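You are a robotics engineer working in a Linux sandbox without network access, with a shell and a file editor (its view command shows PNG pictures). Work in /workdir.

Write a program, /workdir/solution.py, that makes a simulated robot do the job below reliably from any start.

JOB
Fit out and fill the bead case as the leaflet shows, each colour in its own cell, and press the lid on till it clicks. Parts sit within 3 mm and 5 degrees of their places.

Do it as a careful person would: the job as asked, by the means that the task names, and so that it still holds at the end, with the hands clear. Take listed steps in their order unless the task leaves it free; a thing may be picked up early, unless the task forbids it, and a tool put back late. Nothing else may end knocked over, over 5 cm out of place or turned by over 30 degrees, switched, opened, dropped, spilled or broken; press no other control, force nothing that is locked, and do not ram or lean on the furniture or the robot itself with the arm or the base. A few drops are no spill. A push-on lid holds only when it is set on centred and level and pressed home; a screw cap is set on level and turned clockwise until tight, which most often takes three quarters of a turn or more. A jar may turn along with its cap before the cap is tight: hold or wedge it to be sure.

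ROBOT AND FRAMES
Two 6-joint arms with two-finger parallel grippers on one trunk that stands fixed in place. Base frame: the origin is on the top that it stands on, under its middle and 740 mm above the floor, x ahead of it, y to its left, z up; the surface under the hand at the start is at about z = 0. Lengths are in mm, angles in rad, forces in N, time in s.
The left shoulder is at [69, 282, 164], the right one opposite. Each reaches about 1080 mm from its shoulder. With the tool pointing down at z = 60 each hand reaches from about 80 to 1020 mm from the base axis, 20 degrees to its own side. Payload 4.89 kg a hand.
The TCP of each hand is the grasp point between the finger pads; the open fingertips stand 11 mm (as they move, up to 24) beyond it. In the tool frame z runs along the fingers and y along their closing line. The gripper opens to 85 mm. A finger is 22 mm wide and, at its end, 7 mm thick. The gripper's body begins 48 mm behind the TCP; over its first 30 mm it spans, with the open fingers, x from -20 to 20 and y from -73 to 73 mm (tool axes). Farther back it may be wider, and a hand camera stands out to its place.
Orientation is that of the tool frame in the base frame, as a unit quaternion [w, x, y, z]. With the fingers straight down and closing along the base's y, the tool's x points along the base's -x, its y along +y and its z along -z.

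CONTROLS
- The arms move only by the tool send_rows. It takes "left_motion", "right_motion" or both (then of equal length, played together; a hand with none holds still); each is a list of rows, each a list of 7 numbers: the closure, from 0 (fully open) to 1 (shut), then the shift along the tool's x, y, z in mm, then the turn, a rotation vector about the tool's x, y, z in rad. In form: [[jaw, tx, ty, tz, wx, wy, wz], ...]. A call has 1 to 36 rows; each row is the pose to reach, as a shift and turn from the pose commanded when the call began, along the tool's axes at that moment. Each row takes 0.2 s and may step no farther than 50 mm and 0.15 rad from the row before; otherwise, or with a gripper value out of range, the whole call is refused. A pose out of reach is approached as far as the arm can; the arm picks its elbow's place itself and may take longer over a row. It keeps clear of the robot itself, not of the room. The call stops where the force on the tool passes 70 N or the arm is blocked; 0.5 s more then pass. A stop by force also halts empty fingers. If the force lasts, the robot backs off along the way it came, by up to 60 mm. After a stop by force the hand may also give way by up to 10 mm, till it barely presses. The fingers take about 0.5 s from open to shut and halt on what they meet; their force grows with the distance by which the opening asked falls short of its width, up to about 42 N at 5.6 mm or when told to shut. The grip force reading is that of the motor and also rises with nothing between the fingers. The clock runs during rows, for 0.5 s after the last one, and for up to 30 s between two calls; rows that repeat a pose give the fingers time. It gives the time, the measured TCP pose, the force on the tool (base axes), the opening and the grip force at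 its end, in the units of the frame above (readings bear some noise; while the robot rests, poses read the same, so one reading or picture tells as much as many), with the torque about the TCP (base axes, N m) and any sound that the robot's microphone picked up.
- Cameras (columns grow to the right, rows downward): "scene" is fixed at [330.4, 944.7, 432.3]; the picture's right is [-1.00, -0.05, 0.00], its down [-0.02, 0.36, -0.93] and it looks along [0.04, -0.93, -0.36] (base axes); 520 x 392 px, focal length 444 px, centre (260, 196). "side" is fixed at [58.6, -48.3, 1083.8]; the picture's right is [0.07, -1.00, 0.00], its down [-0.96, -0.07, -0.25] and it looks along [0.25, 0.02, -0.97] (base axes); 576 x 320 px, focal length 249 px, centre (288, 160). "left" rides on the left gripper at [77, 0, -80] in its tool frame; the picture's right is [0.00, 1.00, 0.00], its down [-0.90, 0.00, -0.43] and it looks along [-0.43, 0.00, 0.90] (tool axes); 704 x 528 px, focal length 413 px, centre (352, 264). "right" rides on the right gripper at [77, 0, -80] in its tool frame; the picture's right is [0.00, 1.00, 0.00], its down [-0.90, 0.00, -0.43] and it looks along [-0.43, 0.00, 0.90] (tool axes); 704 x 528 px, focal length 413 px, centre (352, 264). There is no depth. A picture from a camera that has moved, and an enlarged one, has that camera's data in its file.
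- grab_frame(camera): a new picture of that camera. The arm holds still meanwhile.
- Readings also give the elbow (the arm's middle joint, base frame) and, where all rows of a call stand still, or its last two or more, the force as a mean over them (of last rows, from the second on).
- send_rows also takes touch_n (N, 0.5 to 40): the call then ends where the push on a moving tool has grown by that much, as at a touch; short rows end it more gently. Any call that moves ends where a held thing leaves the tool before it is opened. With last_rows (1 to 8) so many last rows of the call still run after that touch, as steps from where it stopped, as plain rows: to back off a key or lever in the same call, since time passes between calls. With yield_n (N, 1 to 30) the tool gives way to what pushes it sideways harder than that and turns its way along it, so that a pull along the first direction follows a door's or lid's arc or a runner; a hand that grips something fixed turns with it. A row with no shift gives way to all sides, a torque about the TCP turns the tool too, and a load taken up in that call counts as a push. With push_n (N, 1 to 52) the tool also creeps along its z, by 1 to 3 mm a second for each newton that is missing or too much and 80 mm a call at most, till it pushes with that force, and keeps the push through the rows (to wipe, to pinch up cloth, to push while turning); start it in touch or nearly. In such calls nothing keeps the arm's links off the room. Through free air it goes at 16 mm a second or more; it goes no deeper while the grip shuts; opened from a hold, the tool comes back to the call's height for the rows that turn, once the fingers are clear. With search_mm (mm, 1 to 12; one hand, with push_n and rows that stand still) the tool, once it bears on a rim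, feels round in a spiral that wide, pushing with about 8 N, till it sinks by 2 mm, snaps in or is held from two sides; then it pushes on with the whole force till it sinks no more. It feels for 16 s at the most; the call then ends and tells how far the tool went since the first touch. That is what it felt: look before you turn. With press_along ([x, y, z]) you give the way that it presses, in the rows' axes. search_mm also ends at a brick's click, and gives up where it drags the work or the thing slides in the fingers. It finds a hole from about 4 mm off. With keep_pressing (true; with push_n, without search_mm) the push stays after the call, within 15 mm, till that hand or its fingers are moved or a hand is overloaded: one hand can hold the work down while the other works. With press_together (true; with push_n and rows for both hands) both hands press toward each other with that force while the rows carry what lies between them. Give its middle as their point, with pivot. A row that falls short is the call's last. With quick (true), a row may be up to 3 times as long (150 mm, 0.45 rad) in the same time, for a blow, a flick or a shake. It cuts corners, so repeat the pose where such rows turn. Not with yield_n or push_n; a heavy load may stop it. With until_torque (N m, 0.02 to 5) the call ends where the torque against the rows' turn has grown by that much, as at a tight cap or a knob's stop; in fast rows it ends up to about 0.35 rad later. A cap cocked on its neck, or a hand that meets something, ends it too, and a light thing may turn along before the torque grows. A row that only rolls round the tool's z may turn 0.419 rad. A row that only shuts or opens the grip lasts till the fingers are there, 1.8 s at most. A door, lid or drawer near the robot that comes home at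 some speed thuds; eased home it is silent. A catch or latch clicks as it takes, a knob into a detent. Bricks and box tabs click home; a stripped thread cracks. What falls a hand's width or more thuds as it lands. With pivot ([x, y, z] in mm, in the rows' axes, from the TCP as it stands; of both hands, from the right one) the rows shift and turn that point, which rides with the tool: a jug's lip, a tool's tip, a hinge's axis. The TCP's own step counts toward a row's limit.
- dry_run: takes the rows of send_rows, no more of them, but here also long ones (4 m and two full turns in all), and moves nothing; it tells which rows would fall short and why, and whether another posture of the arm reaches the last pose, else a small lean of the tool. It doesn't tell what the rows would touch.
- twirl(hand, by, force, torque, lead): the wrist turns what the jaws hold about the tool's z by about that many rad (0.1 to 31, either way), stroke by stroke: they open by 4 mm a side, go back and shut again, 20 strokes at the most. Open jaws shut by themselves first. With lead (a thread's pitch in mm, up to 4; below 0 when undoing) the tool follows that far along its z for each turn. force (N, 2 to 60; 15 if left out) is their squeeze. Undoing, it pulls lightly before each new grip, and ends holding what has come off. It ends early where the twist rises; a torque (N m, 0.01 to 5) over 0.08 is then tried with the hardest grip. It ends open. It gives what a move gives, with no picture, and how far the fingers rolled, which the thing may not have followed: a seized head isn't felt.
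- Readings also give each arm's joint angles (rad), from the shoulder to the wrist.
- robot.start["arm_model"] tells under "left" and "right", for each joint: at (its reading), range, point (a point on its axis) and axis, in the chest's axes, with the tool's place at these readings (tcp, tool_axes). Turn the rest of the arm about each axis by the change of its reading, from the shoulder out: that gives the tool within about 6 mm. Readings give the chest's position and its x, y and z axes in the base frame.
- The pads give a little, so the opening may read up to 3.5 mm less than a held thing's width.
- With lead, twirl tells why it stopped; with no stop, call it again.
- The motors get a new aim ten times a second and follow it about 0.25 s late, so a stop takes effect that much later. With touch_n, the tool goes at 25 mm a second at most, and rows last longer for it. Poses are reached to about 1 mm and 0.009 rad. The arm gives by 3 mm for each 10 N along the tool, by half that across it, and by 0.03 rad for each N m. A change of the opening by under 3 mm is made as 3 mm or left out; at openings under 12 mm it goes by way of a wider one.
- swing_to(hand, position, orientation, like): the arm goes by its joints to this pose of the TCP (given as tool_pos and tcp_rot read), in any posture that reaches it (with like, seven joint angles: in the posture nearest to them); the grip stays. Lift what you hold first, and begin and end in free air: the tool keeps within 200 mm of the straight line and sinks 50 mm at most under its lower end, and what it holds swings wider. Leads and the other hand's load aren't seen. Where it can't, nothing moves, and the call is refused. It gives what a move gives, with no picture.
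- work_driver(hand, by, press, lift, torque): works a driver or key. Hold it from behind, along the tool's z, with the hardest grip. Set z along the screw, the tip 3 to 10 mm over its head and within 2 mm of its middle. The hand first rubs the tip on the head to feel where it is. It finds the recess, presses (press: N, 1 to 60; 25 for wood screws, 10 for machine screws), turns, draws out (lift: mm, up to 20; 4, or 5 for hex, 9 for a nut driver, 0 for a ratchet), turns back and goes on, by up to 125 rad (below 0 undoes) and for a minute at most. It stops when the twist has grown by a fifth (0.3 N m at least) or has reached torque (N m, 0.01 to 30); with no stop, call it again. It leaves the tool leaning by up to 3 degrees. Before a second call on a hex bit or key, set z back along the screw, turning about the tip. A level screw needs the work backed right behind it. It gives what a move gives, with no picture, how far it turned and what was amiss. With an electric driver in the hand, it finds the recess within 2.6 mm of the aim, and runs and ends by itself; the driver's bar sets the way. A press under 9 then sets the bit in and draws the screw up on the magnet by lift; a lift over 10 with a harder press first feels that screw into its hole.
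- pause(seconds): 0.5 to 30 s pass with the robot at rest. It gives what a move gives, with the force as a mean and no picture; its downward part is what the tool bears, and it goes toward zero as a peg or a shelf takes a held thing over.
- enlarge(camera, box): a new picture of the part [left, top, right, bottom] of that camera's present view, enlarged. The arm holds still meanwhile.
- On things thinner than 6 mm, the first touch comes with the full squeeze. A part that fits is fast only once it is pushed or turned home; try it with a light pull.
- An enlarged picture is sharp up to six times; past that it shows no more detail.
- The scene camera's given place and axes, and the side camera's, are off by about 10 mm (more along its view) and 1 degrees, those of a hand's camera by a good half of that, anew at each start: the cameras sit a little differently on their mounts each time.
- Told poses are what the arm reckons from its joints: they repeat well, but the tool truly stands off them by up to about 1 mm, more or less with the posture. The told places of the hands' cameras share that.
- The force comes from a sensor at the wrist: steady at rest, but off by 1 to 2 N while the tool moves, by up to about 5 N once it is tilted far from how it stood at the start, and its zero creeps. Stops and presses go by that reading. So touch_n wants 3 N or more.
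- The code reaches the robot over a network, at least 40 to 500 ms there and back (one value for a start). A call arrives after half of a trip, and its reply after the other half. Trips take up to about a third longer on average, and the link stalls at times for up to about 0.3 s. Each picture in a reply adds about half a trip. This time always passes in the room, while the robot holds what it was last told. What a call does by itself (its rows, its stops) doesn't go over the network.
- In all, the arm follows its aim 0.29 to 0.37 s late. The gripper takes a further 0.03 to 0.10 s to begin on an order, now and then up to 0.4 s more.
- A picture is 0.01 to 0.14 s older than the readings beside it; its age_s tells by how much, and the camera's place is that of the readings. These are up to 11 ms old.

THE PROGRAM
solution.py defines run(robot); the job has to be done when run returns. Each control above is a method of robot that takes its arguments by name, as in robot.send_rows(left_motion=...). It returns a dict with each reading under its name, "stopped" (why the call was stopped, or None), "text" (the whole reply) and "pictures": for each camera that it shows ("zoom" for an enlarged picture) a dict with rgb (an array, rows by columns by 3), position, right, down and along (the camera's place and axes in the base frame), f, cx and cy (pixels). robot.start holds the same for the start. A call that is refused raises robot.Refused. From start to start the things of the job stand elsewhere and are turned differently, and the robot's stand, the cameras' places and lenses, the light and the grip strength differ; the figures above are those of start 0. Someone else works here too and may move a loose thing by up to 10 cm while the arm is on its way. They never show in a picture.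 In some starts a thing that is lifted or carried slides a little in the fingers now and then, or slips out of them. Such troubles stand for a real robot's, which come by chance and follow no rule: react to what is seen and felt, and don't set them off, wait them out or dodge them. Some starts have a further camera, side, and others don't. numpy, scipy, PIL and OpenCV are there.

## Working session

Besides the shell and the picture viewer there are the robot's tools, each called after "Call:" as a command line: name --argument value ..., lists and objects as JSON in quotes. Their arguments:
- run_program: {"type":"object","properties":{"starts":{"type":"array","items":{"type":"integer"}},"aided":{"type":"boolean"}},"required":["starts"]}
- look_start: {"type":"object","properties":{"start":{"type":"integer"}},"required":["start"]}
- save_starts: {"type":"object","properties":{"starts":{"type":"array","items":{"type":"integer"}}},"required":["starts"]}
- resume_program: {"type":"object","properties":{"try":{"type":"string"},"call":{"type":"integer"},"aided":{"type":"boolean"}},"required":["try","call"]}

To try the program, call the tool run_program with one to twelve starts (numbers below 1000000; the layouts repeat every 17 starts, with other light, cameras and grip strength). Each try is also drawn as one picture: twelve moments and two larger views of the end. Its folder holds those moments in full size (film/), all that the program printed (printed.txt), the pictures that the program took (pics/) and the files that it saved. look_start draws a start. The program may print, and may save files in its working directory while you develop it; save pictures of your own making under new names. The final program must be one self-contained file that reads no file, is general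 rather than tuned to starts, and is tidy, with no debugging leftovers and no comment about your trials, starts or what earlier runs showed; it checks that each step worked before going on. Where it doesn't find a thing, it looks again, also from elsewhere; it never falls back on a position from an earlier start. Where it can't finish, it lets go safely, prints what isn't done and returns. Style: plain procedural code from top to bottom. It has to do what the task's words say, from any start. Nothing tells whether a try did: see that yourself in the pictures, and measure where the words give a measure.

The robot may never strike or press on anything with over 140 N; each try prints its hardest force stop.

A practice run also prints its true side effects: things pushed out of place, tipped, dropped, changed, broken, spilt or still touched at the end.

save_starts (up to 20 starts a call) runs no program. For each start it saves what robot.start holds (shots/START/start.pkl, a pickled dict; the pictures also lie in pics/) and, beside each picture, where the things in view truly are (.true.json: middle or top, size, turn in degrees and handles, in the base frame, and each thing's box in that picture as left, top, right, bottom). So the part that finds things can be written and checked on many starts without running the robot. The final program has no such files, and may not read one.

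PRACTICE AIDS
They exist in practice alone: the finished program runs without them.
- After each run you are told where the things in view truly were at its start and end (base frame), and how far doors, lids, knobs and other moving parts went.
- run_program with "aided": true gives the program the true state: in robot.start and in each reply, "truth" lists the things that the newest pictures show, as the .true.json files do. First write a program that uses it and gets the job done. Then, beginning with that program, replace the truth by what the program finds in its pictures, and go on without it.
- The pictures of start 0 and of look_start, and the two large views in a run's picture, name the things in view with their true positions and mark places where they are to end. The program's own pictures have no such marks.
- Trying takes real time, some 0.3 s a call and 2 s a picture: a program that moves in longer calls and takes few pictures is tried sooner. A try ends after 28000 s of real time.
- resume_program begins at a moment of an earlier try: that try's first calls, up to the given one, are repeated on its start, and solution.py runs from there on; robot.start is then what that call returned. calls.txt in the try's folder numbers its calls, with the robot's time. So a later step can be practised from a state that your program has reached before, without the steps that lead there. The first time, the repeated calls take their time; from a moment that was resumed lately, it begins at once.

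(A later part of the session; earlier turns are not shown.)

```bash
cd /workdir; cat src/40_find.py src/50_plan.py src/dev_trace.py dev/lib.py
```

```text
# ---------------------------------------------------------------- finding things

TABLE_EDGE = -30


def plan_view(views, colour, height, middle, size, step):
    """How well each point of a square on a level shows a colour, over all views that see it."""
    corner = np.array([middle[0] - step * (size // 2), middle[1] - step * (size // 2), height])
    total, weight = np.zeros((2, size, size), np.float32)
    ticks = np.arange(size, dtype=np.float32)
    for view in views:
        place, turn = camera(view)
        local = np.array([turn[0] * step, turn[1] * step, (corner - place) @ turn]).T
        lens = np.array([[view["f"], 0, view["centre"][0]], [0, view["f"], view["centre"][1]], [0, 0, 1]])
        layers = np.dstack([colour_map(view, colour), np.ones_like(hidden(view))]) * (1 - hidden(view))[..., None]
        layers = cv2.warpPerspective(layers, lens @ local, (size, size), flags=cv2.INTER_LINEAR | cv2.WARP_INVERSE_MAP)
        depth = local[2, 0] * ticks + local[2, 1] * ticks[:, None] + local[2, 2]
        share = (depth > 20) * 300 / np.maximum(depth, 150)
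        total += share * layers[..., 0]
        weight += share * layers[..., 1]
    return total / (weight + 0.2)


def scan(views, colour, height, half, middle, span, count=1):
    """The poses on a level where a rectangle of this colour stands out most, the best first."""
    step = float(np.clip(half[1] / 3, 1.5, 5))
    size = 2 * int((span + half[0]) / step) + 1
    plan = plan_view(views, colour, height, middle, size, step)
    long, wide = (max(1, int(2 * length / step - 1) | 1) for length in half[:2])
    gap = 2
    best, best_yaw = np.full((2, size, size), -1, np.float32)
    stride = 180 if half[0] == half[1] else np.clip(np.degrees(half[1] / half[0]), 2, 6)
    for yaw in np.arange(0, 180, stride):
        turn = cv2.getRotationMatrix2D((size // 2, size // 2), yaw, 1)
        turned = cv2.warpAffine(plan, turn, (size, size))
        sides, ends = cv2.blur(turned, (long, 3)), cv2.blur(turned, (5, wide))
        beside = [np.roll(sides, way * (wide // 2 + gap + 1), axis=0) for way in (-1, 1)]
        beyond = [np.roll(ends, way * (long // 2 + gap + 2), axis=1) for way in (-1, 1)]
        score = cv2.blur(turned, (long, wide)) - 0.7 * np.maximum(*beside) - 0.3 * np.maximum(*beyond)
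        score = cv2.warpAffine(score, turn, (size, size), flags=cv2.INTER_LINEAR | cv2.WARP_INVERSE_MAP)
        best_yaw[score > best] = yaw
        best = np.maximum(best, score)
    x, y = np.meshgrid(*[middle[i] + step * (np.arange(size) - size // 2) for i in (0, 1)])
    best[(np.hypot(x - middle[0], y - middle[1]) > span) | (x < TABLE_EDGE) | (x > state["leaflet"] + 20)] = -1
    found = []
    while len(found) < count and best.max() > 0.04:
        at = np.unravel_index(np.argmax(best), best.shape)
        p = pose(x[at], y[at], height, best_yaw[at])
        found.append((best[at], p))
        local = np.abs(to_local(p, np.dstack([x, y, np.full_like(x, height)])))
        best[(local[..., 0] < 1.5 * half[0]) & (local[..., 1] < half[1] + 10)] = -1
    return found


def leaflet_foot(views):
    """How far ahead the wood ends and the leaflet begins."""
    whiteness = plan_view(views, "white", 0, (520, 0), 121, 3.0).mean(axis=0)
    rises = [whiteness[i:i + 6].mean() - whiteness[i - 6:i].mean() for i in range(30, 110)]
    return 340 + 3 * (30 + int(np.argmax(rises)))


def agreement(views, name, p):
    """The share of the part's outline that is found at this pose, in the three views that show it best."""
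    shares = []
    for view in views:
        matches, shown = match([view], name, p, 3)
        shares.append(np.count_nonzero(np.abs(misfit(matches, p)) < 1.3) / max(shown, 15))
    return float(np.mean(sorted(shares)[-3:]))


def shows(views, colour, p, points, facing=None):
    """How well these points of a part show a colour, in the views that see them from the side they face."""
    values = []
    for view in views:
        if facing is None or (to_local(p, camera(view)[0]) - np.mean(points, axis=0)) @ facing > 25:
            pixels = project(view, to_world(p, points))[0]
            values += list(sample(colour_map(view, colour), pixels)[sample(hidden(view), pixels, 1.0) < 0.1])
    return float(np.mean(values)) if values else 0.0


def standing_seeds(views, name, middle, span, count):
    """Poses at which the part may stand the right way up."""
    kind = kind_of(name)
    colour, height, half, centre = {
        "case": ("case", 45, (93, 71), 26), "rack": ("rack", 12, (48, 74), 6),
        "long divider": ("white", 34, (89.5, 1.5), 19), "short divider": ("grey", 34, (54, 1.5), 19),
        "pot": (name.split()[0], 41, (15, 15), 21), "clip box": ("white", 40, (83, 10), 20),
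        "lid": ("handle", 37, (43, 7), 19)}[kind]
    return [p + UP * (centre - height) for _, p in scan(views, colour, height, half, middle, span, count)]


def unclaimed(name, p):
    """Whether no other known part stands at this place."""
    return all(gaps(p[None, :3], other, where(other))[0] > 1
               for other in state["things"] if other not in (name, "case", "rack")) or name in ("case", "rack")


def right_way_round(views, name, p):
    """Of the poses with the same outline, the one in which the part's marks are where they belong."""
    kind, standing = kind_of(name), tilt(p) < 12
    turns = [pose(0, 0, 0), pose(0, 0, 0, 180)]
    if not standing:
        turns += [pose(0, 0, 0, 0, 0, 180), pose(0, 0, 0, 180, 0, 180)]
    if kind == "pot":
        turns = [pose(0, 0, 0), pose(0, 0, 30, 0, 180)]

    def marks(q):
        if kind == "case":
            ribs = [[x + side, 65, z] for x in (-45, 0, 45) for side in (-3, 3) for z in (0, 8)]
            label = [[x, -72, z] for x in (-12, 0, 12) for z in (-3, 0, 3)]
            return shows(views, "busy", q, ribs, [0, -1, 0]) + 0.5 * shows(views, "white", q, label, [0, -1, 0])
        if kind == "short divider":
            depths = (-2.5, -4, -5.5) if standing else (-3, -6, -9, -12)
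            return -shows(views, "dark", q, [[x + dx, 0, z] for x in (-47.2, 4) for dx in (-0.7, 0.7) for z in depths])
        if kind == "long divider":
            return -shows(views, "white", q, [[x, 0, z] for x in (-45, 0, 45) for z in (3, 6, 9, 12)])
        if kind == "clip box":
            return shows(views, "busy", q, [[x, 0, z] for x in range(-60, 61, 8) for z in (-14, -8)])
        body = drum(8, -15, -5)[::7]
        return shows(views, "busy", q, body) - (to_world(q, [0, 0, -21])[2] < -5)

    if kind in ("rack", "lid") or (standing and kind in ("long divider", "clip box")):
        return p
    return max((compose(p, turn) for turn in turns), key=marks)


def locate(views, name, middle, span):
    """The pose in which the part stands within a span of this place, or None."""
    enough = 0.62 if kind_of(name) == "short divider" else 0.42
    for guess in standing_seeds(views, name, middle, span, 5):
        p = fit(views, name, guess, (6, 6, 0, 3, 0, 0), (9, 4, 3))[0]
        if unclaimed(name, p) and agreement(views, name, p) > enough:
            return p if kind_of(name) == "pot" else right_way_round(views, name, p)
    return None


# ---------------------------------------------------------------- choosing grasps

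def gaps(points, name, p):
    """How far each point lies outside a part in this pose."""
    local, least = to_local(p, points), np.inf
    corner = 16.5 if kind_of(name) == "pot" else 0.0
    for middle, half in blocks_of(name):
        x, y, z = np.moveaxis(np.abs(local - middle) - half + [corner, corner, 0], -1, 0)
        across = np.hypot(np.maximum(x, 0), np.maximum(y, 0)) + np.minimum(np.maximum(x, y), 0) - corner
        least = np.minimum(least, np.hypot(np.maximum(across, 0), np.maximum(z, 0)) + np.minimum(np.maximum(across, z), 0))
    return least


def free_space(points, but):
    """How far each point lies from the leaflet and from all known parts but one."""
    least = (state["leaflet"] - points[..., 0]) * 0.8 + points[..., 2] * 0.6
    middle = points.reshape(-1, 3).mean(axis=0)
    radius = np.linalg.norm(points - middle, axis=-1).max()
    for name in state["things"]:
        p = where(name)
        if name != but and apart(p, middle) < radius + np.hypot(*HALF[kind_of(name)][:2]) + 60:
            least = np.minimum(least, gaps(points, name, p))
    return least


def finger_points(width, wide):
    """Points on the outside of both fingers as they go from the wide opening to the part's width."""
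    points = []
    for gap in np.unique(np.r_[np.arange(width, wide, 6), wide]):
        for rise in (0, 3, 6, 10, 14, 18, 23, 28, 33, 38):
            outside = [(x, 7) for x in np.linspace(-11, 11, 7)]
            if rise >= 6:
                outside += [(x, np.interp(rise, [6, 14], [10, 13.5])) for x in (-7.5, 0, 7.5)]
            points += [(x, side * (gap / 2 + y), rise - tip_reach(gap))
                       for x, y in outside + [(-11, 3), (11, 3), (-11, 0), (11, 0)] for side in (-1, 1)]
    return np.array(points)


def grasps_of(name):
    """The ways to hold a part, in its own axes.

    Each has the hand's pose, the part's width between the fingers, how wide they come in, a cost, and its use:
    whether the part can be put in like this, has to be set down and taken anew, or handed over.
    """
    kind, grasps = kind_of(name), []
    x, y, z = HALF[kind]

    def add(use, cost, point, depth, width, wides, face=(0, 0, 0), yaws=(0, 180), pitches=(0,)):
        for yaw in yaws:
            for pitch in pitches:
                at = compose(pose(*point, *face), pose(0, 0, 0, yaw, pitch))
                for wide in wides:
                    grasps.append({"pose": backed_off(at, tip_reach(width) - depth), "width": width, "wide": wide,
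                                   "use": use, "cost": cost + 0.6 * abs(pitch) + 1.5 * (wides[0] - wide)})

    if kind == "pot":
        around = range(-180, 180, 15)
        add("put in", 0, (0, 0, z), 8.5, 33, (52, 44, 38), yaws=around)
        add("set down", 35, (0, 0, 16), 13, 33, (52, 42), yaws=around, pitches=(-50, -35, -20, 20, 35, 50))
        add("set down", 55, (0, 0, 15), 8, 33, (52, 42), yaws=around, pitches=(-50, -35, 35, 50))
        add("set down", 90, (0, 0, -12), 12, 32, (52, 42), (0, 0, 180), around, (-45, 45))
    elif kind == "lid":
        add("put in", 0, (0, 0, z), 16, 14, (40,), pitches=(0, -15, 15))
    elif kind == "clip box":
        add("put in", 0, (0, 0, z), 10, 20, (42, 32, 26))
        for along in (-35, 0, 35):
            add("set down", 40 + abs(along) / 3, (along, 0, z), 14, 20, (42, 30), pitches=(0, -20, 20, -35, 35))
        for along in (-38, 38):
            for roll in (-90, 90):
                add("hand over", 90, (along, 0, 0), 6, 40, (60, 50), (0, 0, roll), pitches=(0, -15, 15))
        add("set down", 150, (0, 0, -z), 14, 20, (42, 30), (0, 0, 180))
    else:
        long = kind == "long divider"
        for along, cost in ((-9, 0), (9, 6), (-40, 12), (40, 25), (-68, 45), (68, 60)) if long else ():
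            for yaw, way in ((0, 1), (180, -1)):
                add("put in", cost, (along * way, 0, z), 15, 3, (24, 14), yaws=(yaw,))
        for along, yaw, cost in () if long else ((-21.5, 0, 4), (-21.5, 180, 0), (23, 0, 2), (23, 180, 6)):
            add("put in", cost, (along, 0, z), 15, 3, (24, 14), yaws=(yaw,), pitches=(0, -15, 15) if along < 0 else (0,))
        for along in (-72, -40, 40, 72) if long else (-42, -28, 28, 42):
            add("set down", 120, (along, 0, z), 9, 3, (20, 12), pitches=(0, -20, 20))
            add("set down", 120, (along, 0, -z), 9, 3, (20, 12), (0, 0, 180), pitches=(0, -20, 20))
            for roll in (-90, 90):
                for depth, cost in ((6, 70), (0.8, 80)):
                    add("hand over", cost + abs(along) / 2, (along, 0, 0), depth, 30, (44, 36), (0, 0, roll))
    return grasps


def tilt(p):
    return np.degrees(np.arccos(np.clip(axes(p)[2, 2], -1, 1)))


def effort(hand, p, back=60):
    """How awkward a pose is for an arm; infinite where it is out of the question."""
    gap = min(clearance(hand, p), clearance(hand, backed_off(p, back)))
    if gap < 4 or room(hand, p) < 3 or tilt(p) > 57:
        return np.inf
    twist = abs(unwound(hand, p)[3] + 25 * SIDE[hand])
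    return 1.5 * max(0, 25 - gap) + 0.7 * max(0, 30 - room(hand, p)) + 0.06 * (twist + max(0, -p[1] * SIDE[hand]))


def goals_for(name, grasp):
    """The poses in the case's axes in which the part, held like this, may be let go."""
    place, kind = PLACES[name], kind_of(name)
    turns = [0] if kind == "short divider" else [0, 180]
    if kind == "pot":
        turns = [turn - grasp["pose"][3] for turn in turns]
        if place[1] > 0:
            # There is no room for a finger at the back wall unless the pot leans away from it.
            place = compose(place + pose(0, -16, -21, roll=10), pose(0, 16, 21))
    return [compose(place, pose(0, 0, 0, turn)) for turn in turns]


def best_goal(hand, name, grasp):
    """The effort of the easiest of these goals, and that goal."""
    goals = goals_for(name, grasp)
    efforts = [effort(hand, compose(compose(where("case"), goal), grasp["pose"]) + UP * 15) for goal in goals]
    return min(efforts), goals[int(np.argmin(efforts))]


def finger_room(name, grasp, p):
    """The least gap that the hand leaves to the table and to other things when it takes the part in this pose."""
    at = compose(p, grasp["pose"])
    points = to_world(at, finger_points(grasp["width"], grasp["wide"]))
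    spheres = to_world(at, HAND_SPHERES[2:, :3])
    body = np.minimum(free_space(spheres, name), spheres[:, 2]) - HAND_SPHERES[2:, 3]
    return min(free_space(points, name).min(), points[:, 2].min(), body.min())


def choose_grasps(name):
    """The hands and grasps with which the part can be taken where it lies, the best first."""
    p, options = where(name), []
    for grasp in grasps_of(name):
        at = compose(p, grasp["pose"])
        if tilt(at) > 57:
            continue
        for hand in HANDS:
            cost = grasp["cost"] + effort(hand, at) + 0.4 * tilt(at) + (0 if hand == state["busy"] else 3)
            cost += 12 * state["failed"].count((name, hand, grasp["use"]))
            if grasp["use"] == "put in" and cost < np.inf:
                cost += best_goal(hand, name, grasp)[0]
            if cost < np.inf:
                options.append((cost, hand, grasp))
    ranked = []
    for cost, hand, grasp in sorted(options, key=lambda option: option[0]):
        if len(ranked) >= 8 and cost > sorted(entry[0] for entry in ranked)[7]:
            break
        gap = finger_room(name, grasp, p)
        if gap > (0.3 if grasp["width"] == 30 else 1.0):
            ranked.append((cost + 5 * max(0, 6 - gap), hand, grasp))
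    return [entry[1:] for entry in sorted(ranked, key=lambda entry: entry[0])[:8]]


def free_spots(name, near):
    """Places on the table where the part has room, the nearest roomy ones first."""
    spots = np.stack(np.meshgrid(np.arange(140, 480, 20), np.arange(-320, 321, 20), 12), axis=-1).reshape(-1, 3)
    space = free_space(spots.astype(float), name)
    costs = 0.25 * np.hypot(*(spots[:, :2] - near[:2]).T) - np.minimum(space, 100)
    return [spots[i] for i in np.argsort(costs) if space[i] > 40]


def resting_options(hand, name, grasp):
    """Poses on free table in which the held part can be let go, standing if it can be and else lying."""
    kind, now = kind_of(name), state["at"][hand]
    x, y, z = HALF[kind]
    rests = {"pot": [pose(0, 0, z), compose(pose(0, 0, 17, pitch=90), pose(0, 0, 0, -grasp["pose"][3])),
                     compose(pose(0, 0, 17, pitch=-90), pose(0, 0, 0, -grasp["pose"][3]))],
             "clip box": [pose(0, 0, z), pose(0, 0, 21.3, roll=135)], "lid": [pose(0, 0, z)]
             }.get(kind, [pose(0, 0, 11.7, roll=roll) for roll in (45, 135)])
    outline_points = block(x, y, -z, z) if kind == "pot" else np.vstack([block(x * k / 6, y, -z, z) for k in range(7)])
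    for rest in rests:
        options = []
        for spot in free_spots(name, now)[:25]:
            for yaw in range(-180, 180, 30):
                p = compose(pose(spot[0], spot[1], 0, yaw), rest)
                at = compose(p, grasp["pose"])
                cost = effort(hand, at)
                if cost < np.inf:
                    space = free_space(to_world(p, outline_points), name).min()
                    cost += effort(hand, pose(spot[0], spot[1], 56, yaw)) + 0.1 * abs(unwound(hand, at)[3] - now[3])
                    if space > 15 and cost < np.inf:
                        options.append((cost + 0.15 * apart(at, now) - 0.6 * min(space, 60), p))
        options = [p for _, p in sorted(options, key=lambda option: option[0])[:30]]
        options = [p for p in options if finger_room(name, {**grasp, "wide": grasp["width"] + 14}, p) > 1]
        if options:
            return options[:6]
    return []


def aim(target, yaw, pitch, distance):
    """The pose from which the hand's camera sees the target, a little above the middle of its picture."""
    turn = axes(pose(0, 0, 0, yaw, pitch))
    sight = turn @ CAMERA_AXES @ [0, -0.15, 1]
    return pose(*(np.asarray(target[:3]) - sight * distance - turn @ CAMERA_PLACE), yaw, pitch)


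def viewpoints(hand, p, distance):
    """For each of four sides of a part, the poses from which the camera sees it obliquely from there."""
    sides = []
    for side in (90, -90, 0, 180):
        poses = [aim(p, p[3] + side + turn, pitch, distance + more)
                 for more in (0, 70) for off in (0, -30, 30) for turn, pitch in ((off, -15), (off, 5), (off + 180, 55))]
        sides.append([q for q in poses if effort(hand, q, 0) < 40 and lowest(hand, q) > 68])
    return sides

# ---- development only
import pickle, traceback
LOG = []; TRUTH = []; PICS = [True]
_f = None
def note(*a):
    global _f
    if _f is None:
        _f = open("trace.txt", "w")
    print(*[np.round(x, 1).tolist() if isinstance(x, np.ndarray) else (round(float(x), 2) if isinstance(x, (float, np.floating)) else x) for x in a], file=_f, flush=True)
def _truth(reply):
    t = reply.get("truth"); t = t["things"] if isinstance(t, dict) else t
    if t: TRUTH[:] = t
def trace(kind, hand, p, reply):
    extra = [l for l in reply["text"].split("\n") if not l.startswith(("left_", "right_", "left j", "right j", "chest", "time_s"))]
    note("   ", reply["time_s"], hand[0], p, "err", measured(hand)[:3] - p[:3], "F", reply[hand + "_contact_force"], "op", reply[hand + "_opening"], reply[hand + "_grasp_force"], *extra)
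def keep(hand, reply):
    import inspect
    _truth(reply); picture = reply["pictures"][hand]
    tag = ">".join(f.function for f in inspect.stack(0)[2:7] if f.function not in ("<listcomp>", "<genexpr>", "fit_in", "do_the_job", "run", "_run"))
    ok, png = cv2.imencode(".png", picture["rgb"][..., ::-1], [cv2.IMWRITE_PNG_COMPRESSION, 1])
    LOG.append(dict(tag=tag, hand=hand, pic={k: v for k, v in picture.items() if k != "rgb"}, png=png, truth=reply.get("truth"),
                    read={k: v for k, v in state["reply"].items() if k not in ("pictures", "truth", "text")},
                    things={k: where(k) for k in state["things"]}, seated=dict(state["seated"])))
    note("  pic", len(LOG) - 1, tag, hand)
def _nearest(name, p):
    n = {"pot": "bead pot", "case": "bead case", "lid": "case lid"}.get(kind_of(name), kind_of(name))
    c = [t for t in TRUTH if t["name"] == n]
    return min(c, key=lambda t: np.linalg.norm(np.array(t["centre"]) - p[:3])) if c else None
def off_truth(name, p):
    t = _nearest(name, p)
    return "" if t is None else f"| true {np.round(to_local(p * [1,1,1,1,0,0], t['centre']), 1).tolist()} yaw {wrap(t['yaw'] - p[3], 180):.1f} tilt {t['tilt']}"
def off_place(name):
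    c = _nearest("case", np.zeros(3))
    if c is None: return ""
    c = pose(*c["centre"], c["yaw"]); c[:3] = to_world(c, [0, .5, 0]); p = compose(c, PLACES[name]); t = _nearest(name, p)
    return "" if t is None else f"| true {np.round(to_local(p, t['centre']), 1).tolist()} yaw {wrap(t['yaw'] - p[3], 180):.1f} tilt {t['tilt']}"
def dump():
    pickle.dump(LOG, open("log.pkl", "wb")); pickle.dump({k: state[k] for k in ("mount", "gain", "leaflet")}, open("cal.pkl", "wb"))
_run = run
def run(robot):
    try:
        _run(robot)
    except Exception:
        traceback.print_exc(); note(traceback.format_exc())
    dump()
import pickle, glob, os, sys, time
import numpy as np
np.set_printoptions(suppress=True, precision=2, linewidth=170)
os.chdir('/workdir')
for f in sorted(glob.glob('src/[0-8]*.py')): exec(compile(open(f).read(), f, 'exec'))
def note(*a): pass
def trace(*a): pass
RUNS = sorted(glob.glob('runs/01[12]_start*'), key=lambda d: int(d.split('start')[1]))
def load(run): return pickle.load(open(run + '/log.pkl', 'rb'))
def V(l):
    pic = dict(l['pic'], rgb=cv2.imdecode(l['png'], 1)[..., ::-1]); h = l['hand']
    v = view_from(h, pic, l['read'][h + '_opening']); v['tag'] = l['tag']
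    t = l['truth']; v['truth'] = (t['things'] if isinstance(t, dict) else t) or []
    return v
def T(v, name): return [t for t in v['truth'] if t['name'] == name]
def TP(t): return pose(*t['centre'], t['yaw'])
def near(v, name, p): return min(T(v, name), key=lambda t: np.linalg.norm(np.array(t['centre']) - p[:3]))
def setup(run):
    state['mount'] = {h: np.zeros(6) for h in HANDS}
    if os.path.exists(run + '/cal.pkl'): state.update(pickle.load(open(run + '/cal.pkl', 'rb')))
    return load(run)
def draw(v, items=(), mask=False, gain=1.0):
    im = np.clip(v['rgb'] * gain, 0, 255).astype(np.uint8)[..., ::-1].copy()
    if mask:
        cs, _ = cv2.findContours((hidden(v) > .5).astype(np.uint8), cv2.RETR_LIST, cv2.CHAIN_APPROX_NONE); cv2.drawContours(im, cs, -1, (255, 0, 255), 1)
    for p, name, col in items:
        for _, *solid in shape_of(name, p, to_local(p, camera(v)[0])):
            for q in outline(v, p, *solid, spacing=4)[1]: cv2.circle(im, tuple(np.round(q * 8).astype(int)), 7, col, -1, cv2.LINE_AA, 3)
    return im
def sheet(ims, cols, out='tmp/a.png', width=1600):
    ims = [i if i.ndim == 3 else cv2.cvtColor(i, cv2.COLOR_GRAY2BGR) for i in ims]
    while len(ims) % cols: ims.append(ims[0] * 0)
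    im = np.vstack([np.hstack(ims[i:i + cols]) for i in range(0, len(ims), cols)]); s = min(1, width / im.shape[1])
    cv2.imwrite(out, cv2.resize(im, None, fx=s, fy=s, interpolation=cv2.INTER_AREA))
def setup(run):
    L = load(run); state['mount'] = {h: np.zeros(6) for h in HANDS}; state['gain'] = {}
    for h in HANDS: balance([V(l) for l in L if l['tag'] == 'survey' and l['hand'] == h])
    if os.path.exists(run + '/cal.pkl'): state.update(pickle.load(open(run + '/cal.pkl', 'rb')))
    return L
def pick(L, tag, k=0): return V([l for l in L if l['tag'].startswith(tag)][k])
def gray(m): return (np.clip(m, 0, 1) * 255).astype(np.uint8)
NAMES={'bead case':'case','case lid':'lid'}
def things(v):
    out=[];pots=T(v,'bead pot')
    for t in v['truth']:
        if t['name']=='bead pot':
            if len(pots)==8: out.append((list(CAPS)[pots.index(t)]+' pot',t))
        elif t['name'] in('bead case','case lid','long divider','short divider','clip box'): out.append((NAMES.get(t['name'],t['name']),t))
    return out
def err(name,p,t):
    q=TP(t); 
    if 'pot' in name: q[3]=p[3]
    return np.r_[to_local(q,p[:3]),wrap(p[3]-q[3],180),p[4],p[5]]
def stats(S):
    for k in sorted(S):
        a=np.array(S[k]); print(k,len(a),'mean',a[:,:-1].mean(0),'sd',a[:,:-1].std(0),'max',np.abs(a[:,:-1]).max(0),'sup',np.percentile(a[:,-1],[0,5,50]))
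from collections import defaultdict
rng=np.random.default_rng(0)
def crop(v,p,pt,marks,half=(50,50),k=3.2,gain=1.3,colour=None):
    c=project(v,to_world(p,pt))[0]; x0=int(np.clip(c[0]-half[0],0,704-2*half[0])); y0=int(np.clip(c[1]-half[1],0,528-2*half[1]))
    im=(draw(v,gain=gain) if colour is None else cv2.cvtColor(gray(colour_map(v,colour)),8))[y0:y0+2*half[1],x0:x0+2*half[0]]; im=cv2.resize(im,None,fx=k,fy=k,interpolation=cv2.INTER_CUBIC)
    for u in (project(v,to_world(p,marks))[0]-[x0,y0]+.5)*k-.5: cv2.circle(im,tuple(np.round(u).astype(int)),2,(0,0,255),-1)
    return im
state['leaflet']=600
```

```bash
cd /workdir; ls runs/014_start15 runs/014_start15/film | head -40; grep -v "^    " runs/014_start15/trace.txt | grep -v "^  pic" | cut -c1-190 | sed -n 1,120p
```

```text
runs/014_start15:
cal.pkl
calls.txt
film
film.png
log.pkl
pics
printed.txt
solution.py
trace.txt

runs/014_start15/film:
00_0s.png
01_36s.png
02_76s.png
03_126s.png
04_175s.png
05_241s.png
06_336s.png
07_472s.png
08_650s.png
09_759s.png
10_888s.png
11_1023s.png
calibrated right [1.5, 8.2, -5.0, 0.4, 0.2, 0.4] 0.96 [339.5, -14.1, 26.0, 89.0, 0.0, 0.0]
calibrated left [6.2, -1.1, 9.7, -0.2, 0.6, -0.5] 0.94 [339.3, -12.9, 26.0, 89.0, 0.0, 0.0]
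found rack [367.8, 197.7, 6.0, 100.0, -0.0, 0.0]
found long divider 1 [410.8, 204.8, 19.0, 100.1, -0.0, 0.0]
found long divider 2 [443.1, 210.5, 19.0, 100.1, -0.0, 0.0]
found short divider 1 [313.6, 187.9, 19.0, -79.9, -0.0, 0.0]
found short divider 2 [378.3, 198.3, 19.0, -80.0, -0.0, 0.0]
found short divider 3 [345.7, 193.4, 19.0, -80.0, -0.0, 0.0]
found red pot [460.8, -102.7, 21.0, -0.6, -0.0, 0.0]
found orange pot [465.0, -25.2, 21.0, -0.1, -0.0, 0.0]
found yellow pot [472.9, 44.7, 21.0, -0.3, -0.0, 0.0]
found green pot [162.1, -261.3, 21.0, 2.4, -0.0, 0.0]
found teal pot [233.4, 276.7, 21.0, -2.6, -0.0, 0.0]
found blue pot [221.4, -78.0, 21.0, 5.4, -0.0, 0.0]
found purple pot [497.7, 282.7, 21.0, 0.1, -0.0, 0.0]
found pink pot [325.9, 347.3, 21.0, 0.1, -0.0, 0.0]
found clip box [194.2, 61.5, 20.0, 100.6, -0.0, 0.0]
found lid [351.9, -291.9, 19.0, 76.8, -0.0, 0.0]
== long divider 1
grasp long divider 1 left put in 24 [441.5, 219.4, 42.8, -79.9, -0.0, 0.0]
part long divider 1 [1.7, -0.5, 0.0] -0.09 0.92 | true [0.0, 1.3, 0.0] yaw 0.0 tilt 0
part long divider 1 [0.9, 0.3, 0.0] 0.15 0.91 | true [-0.3, 1.1, 0.0] yaw -0.1 tilt 0
in hand [0.3, 1.4, 0.3] [-0.0, -0.8, 0.0] 0.94 | true [-0.1, -0.0, 0.3] yaw -0.1 tilt 0
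case [-0.3, -0.2, 0.0, -0.1, 0.0, 0.0] 0.81
lowered -0.24
case [0.2, -0.6, 0.0, 0.0, 0.0, 0.0] 0.9
SITS long divider 1 [1.5, 0.2, 0.2, 0.3, 0.0, 0.0] 0.89 | true [-0.3, 0.6, 0.0] yaw 0.0 tilt 0
== long divider 2
grasp long divider 2 left put in 24 [409.2, 213.7, 42.8, -79.9, -0.0, 0.0]
part long divider 2 [1.5, -1.2, 0.0] 0.11 0.93 | true [0.7, 1.6, 0.0] yaw -0.2 tilt 0
part long divider 2 [0.6, -0.1, 0.0] 0.04 0.93 | true [0.6, 1.6, 0.0] yaw -0.3 tilt 0
in hand [0.5, 1.5, 0.4] [0.1, -0.3, 0.0] 0.92 | true [-0.3, -0.2, 0.8] yaw -0.1 tilt 1
case [-0.1, 0.2, 0.0, 0.0, 0.0, 0.0] 0.88
lowered -0.43
case [-0.2, -0.0, 0.0, 0.2, 0.0, 0.0] 0.91
SITS long divider 2 [-1.3, -0.1, 0.8, -0.1, -0.2, 0.0] 0.89 | true [0.6, -0.4, 0.0] yaw 0.0 tilt 0
== short divider 1
part short divider 1 [-2.2, 2.0, 0.0] 0.28 0.64 | true [-0.4, -0.9, 0.0] yaw -0.3 tilt 0
grasp short divider 1 left put in 24 [384.0, 178.2, 42.8, -79.7, -0.0, 0.0]
part short divider 1 [-0.2, 0.1, 0.0] 0.14 0.58 | true [-0.2, -1.0, 0.0] yaw -0.4 tilt 0
part short divider 1 [0.2, 0.1, 0.0] -0.06 0.6 | true [-0.3, -1.1, 0.0] yaw -0.4 tilt 0
in hand [0.0, -0.2, -2.0] [0.1, -0.3, 0.0] 0.6 | true [-1.0, 0.2, -0.4] yaw 0.5 tilt 0
case [0.3, 0.1, 0.0, -0.0, 0.0, 0.0] 0.99
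lowered -0.04
case [0.9, -0.3, 0.0, -0.6, 0.0, 0.0] 0.95
SITS short divider 1 [1.4, -0.5, -0.3, 0.3, -0.3, 0.0] 0.52 | true [0.6, -0.7, 0.0] yaw 0.0 tilt 0
== short divider 2
part short divider 2 [-1.1, 3.3, 0.0] 0.55 0.64 | true [-0.3, -1.8, 0.0] yaw 0.4 tilt 0
grasp short divider 2 left put in 24 [353.0, 172.4, 42.8, -79.4, -0.0, 0.0]
part short divider 2 [-0.2, -0.2, 0.0] 0.13 0.56 | true [-0.1, -1.6, 0.0] yaw 0.3 tilt 0
part short divider 2 [-0.3, 0.2, 0.0] -0.0 0.61 | true [0.2, -1.8, 0.0] yaw 0.3 tilt 0
in hand [-0.1, -0.4, -1.6] [0.1, -0.3, 0.0] 0.59 | true [-1.1, 0.3, 0.7] yaw 0.3 tilt 1
case [-0.4, -0.1, 0.0, 0.3, 0.0, 0.0] 0.98
lowered -0.04
case [0.5, 0.2, 0.0, -0.2, 0.0, 0.0] 0.98
SITS short divider 2 [1.3, -0.0, -0.3, -0.1, -0.2, 0.0] 0.51 | true [0.4, -0.8, 0.0] yaw 0.0 tilt 0
== short divider 3
part short divider 3 [-0.5, 4.2, 0.0] 0.97 0.65 | true [-1.2, -1.5, 0.0] yaw -0.1 tilt 0
grasp short divider 3 left put in 24 [322.1, 166.5, 42.8, -78.9, -0.0, 0.0]
part short divider 3 [-0.1, -0.2, 0.0] 0.16 0.71 | true [-1.1, -1.3, 0.0] yaw -0.3 tilt 0
part short divider 3 [-0.3, 0.3, 0.0] -0.07 0.73 | true [-0.9, -1.6, 0.0] yaw -0.2 tilt 0
LOST short divider 3 [322.2, 166.9, 99.8, -78.8, 0.0, 0.0]
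SEARCH short divider 3 [317.7, 189.5, 76.0, -78.8, -0.0, 0.0]
FOUND short divider 3 [319.7, 185.8, 19.0, -78.6, -0.0, 0.0]
grasp short divider 3 left put in 24 [324.2, 163.3, 42.8, -78.6, -0.0, 0.0]
part short divider 3 [-0.4, -0.4, 0.0] 0.07 0.71 | true [-0.2, -1.3, 0.0] yaw -0.5 tilt 0
part short divider 3 [-0.0, 0.3, 0.0] -0.08 0.74 | true [-0.1, -1.5, 0.0] yaw -0.4 tilt 0
LOST short divider 3 [334.7, 88.2, 101.2, -52.3, 0.0, 0.0]
SEARCH short divider 3 [320.7, 106.4, 77.4, -52.3, -0.0, 0.0]
DRY [322.0, 112.7, 194.3, 90.0, -15.0, 0.0] left hand would fall short: row 24, 25, 26, 27, 28, 29, 30, 31, 32, 33, 34, 35, 36 (row 24: joint 6 at its end (1 is at the shoulder); short by 4.
DRY [322.0, 112.7, 194.3, 90.0, -15.0, 0.0] left hand would fall short: row 25, 26, 27, 28, 29, 30, 31, 32, 33, 34, 35, 36 (row 25: joint 6 at its end (1 is at the shoulder); short by 1.0 mm
DRY [322.0, 112.7, 194.3, 90.0, -15.0, 0.0] left hand would fall short: row 26, 27, 28, 29, 30, 31, 32, 33, 34, 35, 36 (row 26: joint 6 at its end (1 is at the shoulder); short by 1.0 mm and
DRY [322.0, 112.7, 194.3, 90.0, -15.0, 0.0] left hand would fall short: row 25, 26, 27, 28, 29, 30, 31, 32, 33, 34, 35, 36 (row 25: joint 6 at its end (1 is at the shoulder); short by 2.0 mm
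DRY [322.0, 112.7, 194.3, 90.0, -15.0, 0.0] left hand would fall short: row 25, 26, 27, 28, 29, 30, 31, 32, 33, 34, 35, 36 (row 25: joint 6 at its end (1 is at the shoulder); short by 2.0 mm
DRY [322.0, 112.7, 194.3, 90.0, -15.0, 0.0] left hand would fall short: row 25, 26, 27, 28, 29, 30, 31, 32, 33, 34, 35, 36 (row 25: joint 6 at its end (1 is at the shoulder); short by 1.0 mm
DRY [322.0, 112.7, 194.3, 90.0, -15.0, 0.0] left hand would fall short: row 24, 25, 26, 27, 28, 29, 30, 31, 32, 33, 34, 35, 36 (row 24: joint 6 at its end (1 is at the shoulder); short by 1.
DRY [322.0, 112.7, 194.3, 90.0, -15.0, 0.0] left hand would fall short: row 25, 26, 27, 28, 29, 30, 31, 32, 33, 34, 35, 36 (row 25: joint 6 at its end (1 is at the shoulder); short by 2.0 mm
DRY [322.0, 112.7, 194.3, 90.0, -15.0, 0.0] left hand would fall short: row 25, 26, 27, 28, 29, 30, 31, 32, 33, 34, 35, 36 (row 25: joint 6 at its end (1 is at the shoulder); short by 3.0 mm
DRY [322.0, 112.7, 194.3, 90.0, -15.0, 0.0] left hand would fall short: row 25, 26, 27, 28, 29, 30, 31, 32, 33, 34, 35, 36 (row 25: joint 6 at its end (1 is at the shoulder); short by 1.0 mm
DRY [322.0, 112.7, 194.3, 90.0, -15.0, 0.0] left hand would fall short: row 24, 25, 26, 27, 28, 29, 30, 31, 32, 33, 34, 35, 36 (row 24: joint 6 at its end (1 is at the shoulder); short by 1.
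DRY [322.0, 112.7, 194.3, 90.0, -15.0, 0.0] left hand would fall short: row 25, 26, 27, 28, 29, 30, 31, 32, 33, 34, 35, 36 (row 25: joint 6 at its end (1 is at the shoulder); short by 2.0 mm
DRY [322.0, 112.7, 194.3, 90.0, -15.0, 0.0] left hand would fall short: row 25, 26, 27, 28, 29, 30, 31, 32, 33, 34, 35, 36 (row 25: joint 6 at its end (1 is at the shoulder); short by 2.0 mm
DRY [322.0, 112.7, 194.3, 90.0, -15.0, 0.0] left hand would fall short: row 24, 25, 26, 27, 28, 29, 30, 31, 32, 33, 34, 35, 36 (row 24: joint 6 at its end (1 is at the shoulder); short by 1.
DRY [322.0, 175.3, 200.7, 90.0, 5.0, 0.0] left hand would fall short: row 25, 26, 27, 28, 29, 30, 31, 32, 33, 34, 35, 36 (row 25: joint 6 at its end (1 is at the shoulder); short by 5.0 mm a
DRY [322.0, 175.3, 200.7, 90.0, 5.0, 0.0] left hand would fall short: row 24, 25, 26, 27, 28, 29, 30, 31, 32, 33, 34, 35, 36 (row 24: joint 6 at its end (1 is at the shoulder); short by 2.0 
DRY [322.0, 175.3, 200.7, 90.0, 5.0, 0.0] left hand would fall short: row 26, 27, 28, 29, 30, 31, 32, 33, 34, 35, 36 (row 26: joint 6 at its end (1 is at the shoulder); short by 1.0 mm and 2
DRY [322.0, 175.3, 200.7, 90.0, 5.0, 0.0] left hand would fall short: row 26, 27, 28, 29, 30, 31, 32, 33, 34, 35, 36 (row 26: joint 6 at its end (1 is at the shoulder); short by 2.0 mm and 2
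DRY [322.0, 175.3, 200.7, 90.0, 5.0, 0.0] left hand would fall short: row 24, 25, 26, 27, 28, 29, 30, 31, 32, 33, 34, 35, 36 (row 24: joint 6 at its end (1 is at the shoulder); short by 3.0 
DRY [322.0, 175.3, 200.7, 90.0, 5.0, 0.0] left hand would fall short: row 25, 26, 27, 28, 29, 30, 31, 32, 33, 34, 35, 36 (row 25: joint 6 at its end (1 is at the shoulder); short by 1.0 mm a
DRY [322.0, 175.3, 200.7, 90.0, 5.0, 0.0] left hand would fall short: row 25, 26, 27, 28, 29, 30, 31, 32, 33, 34, 35, 36 (row 25: joint 6 at its end (1 is at the shoulder); short by 2.0 mm a
DRY [322.0, 175.3, 200.7, 90.0, 5.0, 0.0] left hand would fall short: row 24, 25, 26, 27, 28, 29, 30, 31, 32, 33, 34, 35, 36 (row 24: joint 6 at its end (1 is at the shoulder); short by 2.0 
DRY [322.0, 175.3, 200.7, 90.0, 5.0, 0.0] left hand would fall short: row 24, 25, 26, 27, 28, 29, 30, 31, 32, 33, 34, 35, 36 (row 24: joint 6 at its end (1 is at the shoulder); short by 4.0 
DRY [322.0, 175.3, 200.7, 90.0, 5.0, 0.0] left hand would fall short: row 25, 26, 27, 28, 29, 30, 31, 32, 33, 34, 35, 36 (row 25: joint 6 at its end (1 is at the shoulder); short by 2.0 mm a
DRY [322.0, 175.3, 200.7, 90.0, 5.0, 0.0] left hand would fall short: row 25, 26, 27, 28, 29, 30, 31, 32, 33, 34, 35, 36 (row 25: joint 6 at its end (1 is at the shoulder); short by 1.0 mm a
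DRY [322.0, 175.3, 200.7, 90.0, 5.0, 0.0] left hand would fall short: row 24, 25, 26, 27, 28, 29, 30, 31, 32, 33, 34, 35, 36 (row 24: joint 6 at its end (1 is at the shoulder); short by 3.0 
DRY [322.0, 175.3, 200.7, 90.0, 5.0, 0.0] left hand would fall short: row 25, 26, 27, 28, 29, 30, 31, 32, 33, 34, 35, 36 (row 25: joint 6 at its end (1 is at the shoulder); short by 2.0 mm a
DRY [322.0, 175.3, 200.7, 90.0, 5.0, 0.0] left hand would fall short: row 25, 26, 27, 28, 29, 30, 31, 32, 33, 34, 35, 36 (row 25: joint 6 at its end (1 is at the shoulder); short by 1.0 mm a
DRY [371.3, 162.0, 194.3, -180.0, -15.0, 0.0] left hand would fall short: row 25 (row 25: joint 6 at its end (1 is at the shoulder); short by 1.0 mm and 0.454 rad; another posture of the arm
DRY [371.3, 162.0, 194.3, -180.0, -15.0, 0.0] left hand would fall short: row 26 (row 26: joint 6 at its end (1 is at the shoulder); short by 1.0 mm and 0.454 rad; another posture of the arm
DRY [371.3, 162.0, 194.3, -180.0, -15.0, 0.0] left hand would fall short: row 26, 27 (row 26: joint 6 at its end (1 is at the shoulder); short by 1.0 mm and 0.524 rad; another posture of the
DRY [371.3, 162.0, 194.3, -180.0, -15.0, 0.0] left hand would fall short: row 29, 30, 31, 32, 33 (row 29: joint 6 at its end (1 is at the shoulder); short by 2.0 mm and 0.541 rad; another po
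DRY [371.3, 162.0, 194.3, -180.0, -15.0, 0.0] left hand would fall short: row 26 (row 26: joint 6 at its end (1 is at the shoulder); short by 1.0 mm and 0.454 rad; another posture of the arm
DRY [371.3, 162.0, 194.3, -180.0, -15.0, 0.0] left hand would fall short: row 27, 28, 29 (row 27: joint 6 at its end (1 is at the shoulder); short by 1.0 mm and 0.524 rad; another posture of
DRY [371.3, 162.0, 194.3, -180.0, -15.0, 0.0] left hand would fall short: row 30, 31, 32, 33, 34, 35 (row 30: joint 6 at its end (1 is at the shoulder); short by 2.0 mm and 0.541 rad; anothe
DRY [371.3, 162.0, 194.3, -180.0, -15.0, 0.0] left hand would fall short: row 26 (row 26: joint 6 at its end (1 is at the shoulder); short by 2.0 mm and 0.454 rad; another posture of the arm
DRY [371.3, 162.0, 194.3, -180.0, -15.0, 0.0] left hand would fall short: row 26 (row 26: joint 6 at its end (1 is at the shoulder); short by 1.0 mm and 0.454 rad; another posture of the arm
DRY [371.3, 162.0, 194.3, -180.0, -15.0, 0.0] left hand would fall short: row 28, 29, 30, 31 (row 28: joint 6 at its end (1 is at the shoulder); short by 2.0 mm and 0.838 rad; another postur
DRY [371.3, 162.0, 194.3, -180.0, -15.0, 0.0] left hand would fall short: row 30, 31, 32, 33, 34, 35, 36 (row 30: joint 6 at its end (1 is at the shoulder); short by 2.0 mm and 0.89 rad; ano
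DRY [371.3, 162.0, 194.3, -180.0, -15.0, 0.0] left hand would fall short: row 26 (row 26: joint 6 at its end (1 is at the shoulder); short by 1.0 mm and 0.454 rad; another posture of the arm
DRY [371.3, 162.0, 194.3, -180.0, -15.0, 0.0] left hand would fall short: row 28, 29, 30 (row 28: joint 6 at its end (1 is at the shoulder); short by 1.0 mm and 0.576 rad; another posture of
DRY [371.3, 162.0, 194.3, -180.0, -15.0, 0.0] left hand would fall short: row 31, 32, 33, 34, 35, 36 (row 31: joint 6 at its end (1 is at the shoulder); short by 2.0 mm and 0.593 rad; anothe
DRY [352.0, -19.3, 194.3, 90.0, -15.0, 0.0] left hand would fall short: row 25, 26, 27, 28, 29, 30, 31, 32, 33, 34, 35, 36 (row 25: joint 6 at its end (1 is at the shoulder); short by 2.0 mm
DRY [352.0, -19.3, 194.3, 90.0, -15.0, 0.0] left hand would fall short: row 24, 25, 26, 27, 28, 29, 30, 31, 32, 33, 34, 35, 36 (row 24: joint 6 at its end (1 is at the shoulder); short by 3.
DRY [352.0, -19.3, 194.3, 90.0, -15.0, 0.0] left hand would fall short: row 24, 25, 26, 27, 28, 29, 30, 31, 32, 33, 34, 35, 36 (row 24: joint 6 at its end (1 is at the shoulder); short by 1.
DRY [352.0, -19.3, 194.3, 90.0, -15.0, 0.0] left hand would fall short: row 22, 23, 24, 25, 26, 27, 28, 29, 30, 31, 32, 33, 34, 35, 36 (row 22: joint 6 at its end (1 is at the shoulder); sho
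DRY [352.0, -19.3, 194.3, 90.0, -15.0, 0.0] left hand would fall short: row 24, 25, 26, 27, 28, 29, 30, 31, 32, 33, 34, 35, 36 (row 24: joint 6 at its end (1 is at the shoulder); short by 3.
DRY [352.0, -19.3, 194.3, 90.0, -15.0, 0.0] left hand would fall short: row 23, 24, 25, 26, 27, 28, 29, 30, 31, 32, 33, 34, 35, 36 (row 23: joint 6 at its end (1 is at the shoulder); short b
DRY [352.0, -19.3, 194.3, 90.0, -15.0, 0.0] left hand would fall short: row 22, 23, 24, 25, 26, 27, 28, 29, 30, 31, 32, 33, 34, 35, 36 (row 22: joint 6 at its end (1 is at the shoulder); sho
DRY [352.0, -19.3, 194.3, 90.0, -15.0, 0.0] left hand would fall short: row 24, 25, 26, 27, 28, 29, 30, 31, 32, 33, 34, 35, 36 (row 24: joint 6 at its end (1 is at the shoulder); short by 5.
DRY [352.0, -19.3, 194.3, 90.0, -15.0, 0.0] left hand would fall short: row 24, 25, 26, 27, 28, 29, 30, 31, 32, 33, 34, 35, 36 (row 24: joint 6 at its end (1 is at the shoulder); short by 3.
```

```bash
cd /workdir; f=runs/014_start15/trace.txt; n=$(grep -n "grasp short divider 3" $f | head -1 | cut -d: -f1); sed -n "$n,+62p" $f | cut -c1-200 | sed 's/err \[[^]]*\] //'; grep -c DRY $f; grep -n "SEARCH\|FOUND" $f | cut -c1-120
```

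```text
grasp short divider 3 left put in 24 [322.1, 166.5, 42.8, -78.9, -0.0, 0.0]
    337.8 l [322.1, 166.5, 117.8, -78.9, 0.0, 0.0] F [-0.7, -0.5, 0.4] op 24.0 0.1
    339.2 l [322.1, 166.5, 117.8, -78.9, 0.0, 0.0] F [-0.6, -0.4, -0.5] op 24.0 0.1
  pic 48 close_on>take left
part short divider 3 [-0.1, -0.2, 0.0] 0.16 0.71 | true [-1.1, -1.3, 0.0] yaw -0.3 tilt 0
    341.2 l [321.9, 166.6, 70.8, -78.7, 0.0, 0.0] F [-1.0, -1.1, 0.4] op 24.0 0.1
  pic 49 close_on>take left
part short divider 3 [-0.3, 0.3, 0.0] -0.07 0.73 | true [-0.9, -1.6, 0.0] yaw -0.2 tilt 0
    343.1 l [322.2, 166.9, 66.8, -78.8, 0.0, 0.0] F [-0.3, -0.2, -0.2] op 24.0 0.0
    345.0 l [322.2, 166.9, 42.8, -78.8, 0.0, 0.0] F [-0.3, -0.9, 0.6] op 24.0 0.0
    346.9 l [322.2, 166.9, 42.8, -78.8, 0.0, 0.0] F [-0.7, -1.0, 0.8] op 2.8 35.7
    348.3 l [322.2, 166.9, 54.8, -78.8, 0.0, 0.0] F [-1.2, -0.9, -0.8] op 2.8 35.3
    349.9 l [322.2, 166.9, 99.8, -78.8, 0.0, 0.0] F [-0.8, -0.6, -1.0] op 0.0 32.5 stopped in row 4 (left hand): the held thing left the tool; the commanded pose is now the measu
LOST short divider 3 [322.2, 166.9, 99.8, -78.8, 0.0, 0.0]
    352.9 l [322.2, 166.9, 129.0, -78.8, 0.0, 0.0] F [-0.4, -0.1, 0.2] op 0.0 32.0
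SEARCH short divider 3 [317.7, 189.5, 76.0, -78.8, -0.0, 0.0]
    358.5 l [318.5, 144.4, 183.9, 63.0, -12.6, 0.0] F [-0.4, -1.2, -0.5] op 85.2 0.1
    360.5 l [317.7, 140.1, 194.3, 90.0, -15.0, 0.0] F [-0.2, 0.2, 0.3] op 85.2 0.1
  pic 50 look_at>search>recover>take left
    366.8 l [317.7, 227.0, 194.3, -68.4, -15.0, 0.0] F [-0.2, -2.1, -0.1] op 85.2 0.1
    368.6 l [317.7, 238.8, 194.3, -90.0, -15.0, 0.0] F [-0.3, -2.0, -0.7] op 85.2 0.0
  pic 51 look_at>search>recover>take left
    373.0 l [268.4, 189.5, 194.3, -0.0, -15.0, 0.0] F [-0.2, -1.3, -0.3] op 85.2 0.0
  pic 52 look_at>search>recover>take left
    379.2 l [355.2, 189.5, 194.3, -158.4, -15.0, 0.0] F [-0.5, -0.6, 0.7] op 85.2 0.1
    381.0 l [367.1, 189.5, 194.3, -180.0, -15.0, 0.0] F [-0.8, -0.7, 0.1] op 85.2 0.1
  pic 53 look_at>search>recover>take left
FOUND short divider 3 [319.7, 185.8, 19.0, -78.6, -0.0, 0.0]
    386.6 l [324.2, 163.3, 117.8, -78.6, 0.0, 0.0] F [0.5, -1.8, 0.1] op 24.4 0.0
grasp short divider 3 left put in 24 [324.2, 163.3, 42.8, -78.6, -0.0, 0.0]
    388.2 l [324.2, 163.3, 117.8, -78.6, 0.0, 0.0] F [0.2, -1.6, -0.3] op 24.4 0.0
  pic 54 close_on>take left
part short divider 3 [-0.4, -0.4, 0.0] 0.07 0.71 | true [-0.2, -1.3, 0.0] yaw -0.5 tilt 0
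    390.3 l [323.8, 163.5, 70.8, -78.5, 0.0, 0.0] F [0.1, -0.7, 0.0] op 24.4 0.0
    391.7 l [323.8, 163.5, 70.8, -78.5, 0.0, 0.0] F [0.0, -0.9, 0.4] op 24.4 0.1
  pic 55 close_on>take left
part short divider 3 [-0.0, 0.3, 0.0] -0.08 0.74 | true [-0.1, -1.5, 0.0] yaw -0.4 tilt 0
    393.6 l [324.1, 163.6, 66.8, -78.6, 0.0, 0.0] F [0.2, -1.3, 0.7] op 24.4 0.0
    395.5 l [324.1, 163.6, 42.8, -78.6, 0.0, 0.0] F [0.0, -0.8, 0.6] op 24.4 0.1
    397.3 l [324.1, 163.6, 42.8, -78.6, 0.0, 0.0] F [-0.5, -1.5, 0.7] op 2.8 35.4
    398.8 l [324.1, 163.6, 54.8, -78.6, 0.0, 0.0] F [0.1, -0.7, -0.5] op 2.8 35.5
    400.6 l [324.1, 163.6, 99.8, -78.6, 0.0, 0.0] F [-0.4, -1.3, -1.0] op 2.8 35.2
    402.6 l [355.5, -58.8, 103.8, -1.2, 0.0, 0.0] F [-0.4, -0.4, -0.3] op 0.0 32.8 stopped in row 4 (left hand): the held thing left the tool; the commanded pose is now the me
LOST short divider 3 [334.7, 88.2, 101.2, -52.3, 0.0, 0.0]
    405.6 l [334.7, 88.2, 130.4, -52.3, 0.0, 0.0] F [-0.5, -1.2, -0.7] op 0.0 32.8
SEARCH short divider 3 [320.7, 106.4, 77.4, -52.3, -0.0, 0.0]
    411.4 l [320.7, 57.0, 194.3, 90.0, -15.0, 0.0] F [-0.3, -1.0, -0.3] op 85.2 0.0
  pic 56 look_at>search>recover>put_in left
    417.5 l [320.7, 143.4, 194.3, -67.5, -15.0, 0.0] F [0.5, -1.8, -0.7] op 85.2 0.0
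    419.2 l [320.7, 155.7, 194.3, -90.0, -15.0, 0.0] F [0.1, -2.1, -0.5] op 85.2 0.0
  pic 57 look_at>search>recover>put_in left
    423.6 l [271.3, 106.4, 194.3, -0.0, -15.0, 0.0] F [0.9, -0.5, -0.9] op 85.2 0.1
  pic 58 look_at>search>recover>put_in left
    429.7 l [358.2, 106.4, 194.3, -158.4, -15.0, 0.0] F [-0.1, -1.6, 0.7] op 85.2 0.0
    431.5 l [370.0, 106.4, 194.3, -180.0, -15.0, 0.0] F [-0.3, -0.7, -0.1] op 85.2 0.1
  pic 59 look_at>search>recover>put_in left
    433.6 l [370.0, 106.4, 200.0, -180.0, -15.0, 0.0] F [-0.2, -1.4, -0.1] op 85.2 0.1
    439.3 l [394.4, 410.8, 314.1, -33.3, -2.8, 0.0] F [0.5, -1.8, -0.9] op 85.2 0.0
    441.5 l [400.0, 480.0, 340.0, 0.0, 0.0, 0.0] F [-0.2, -1.5, -0.2] op 85.2 0.0
    443.8 r [440.0, -330.0, 340.0, -0.0, 20.0, 0.0] F [-0.1, -1.6, -0.5] op 85.2 0.0
  pic 60 look_from>survey>search>recover>put_in right
    447.1 r [440.0, -80.0, 340.0, 0.0, 20.0, 0.0] F [-0.3, -1.1, -0.1] op 85.2 0.1
  pic 61 look_from>survey>search>recover>put_in right
270
245:SEARCH short divider 3 [317.7, 189.5, 76.0, -78.8, -0.0, 0.0]
257:FOUND short divider 3 [319.7, 185.8, 19.0, -78.6, -0.0, 0.0]
275:SEARCH short divider 3 [320.7, 106.4, 77.4, -52.3, -0.0, 0.0]
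411:SEARCH short divider 3 None
587:SEARCH short divider 3 None
```

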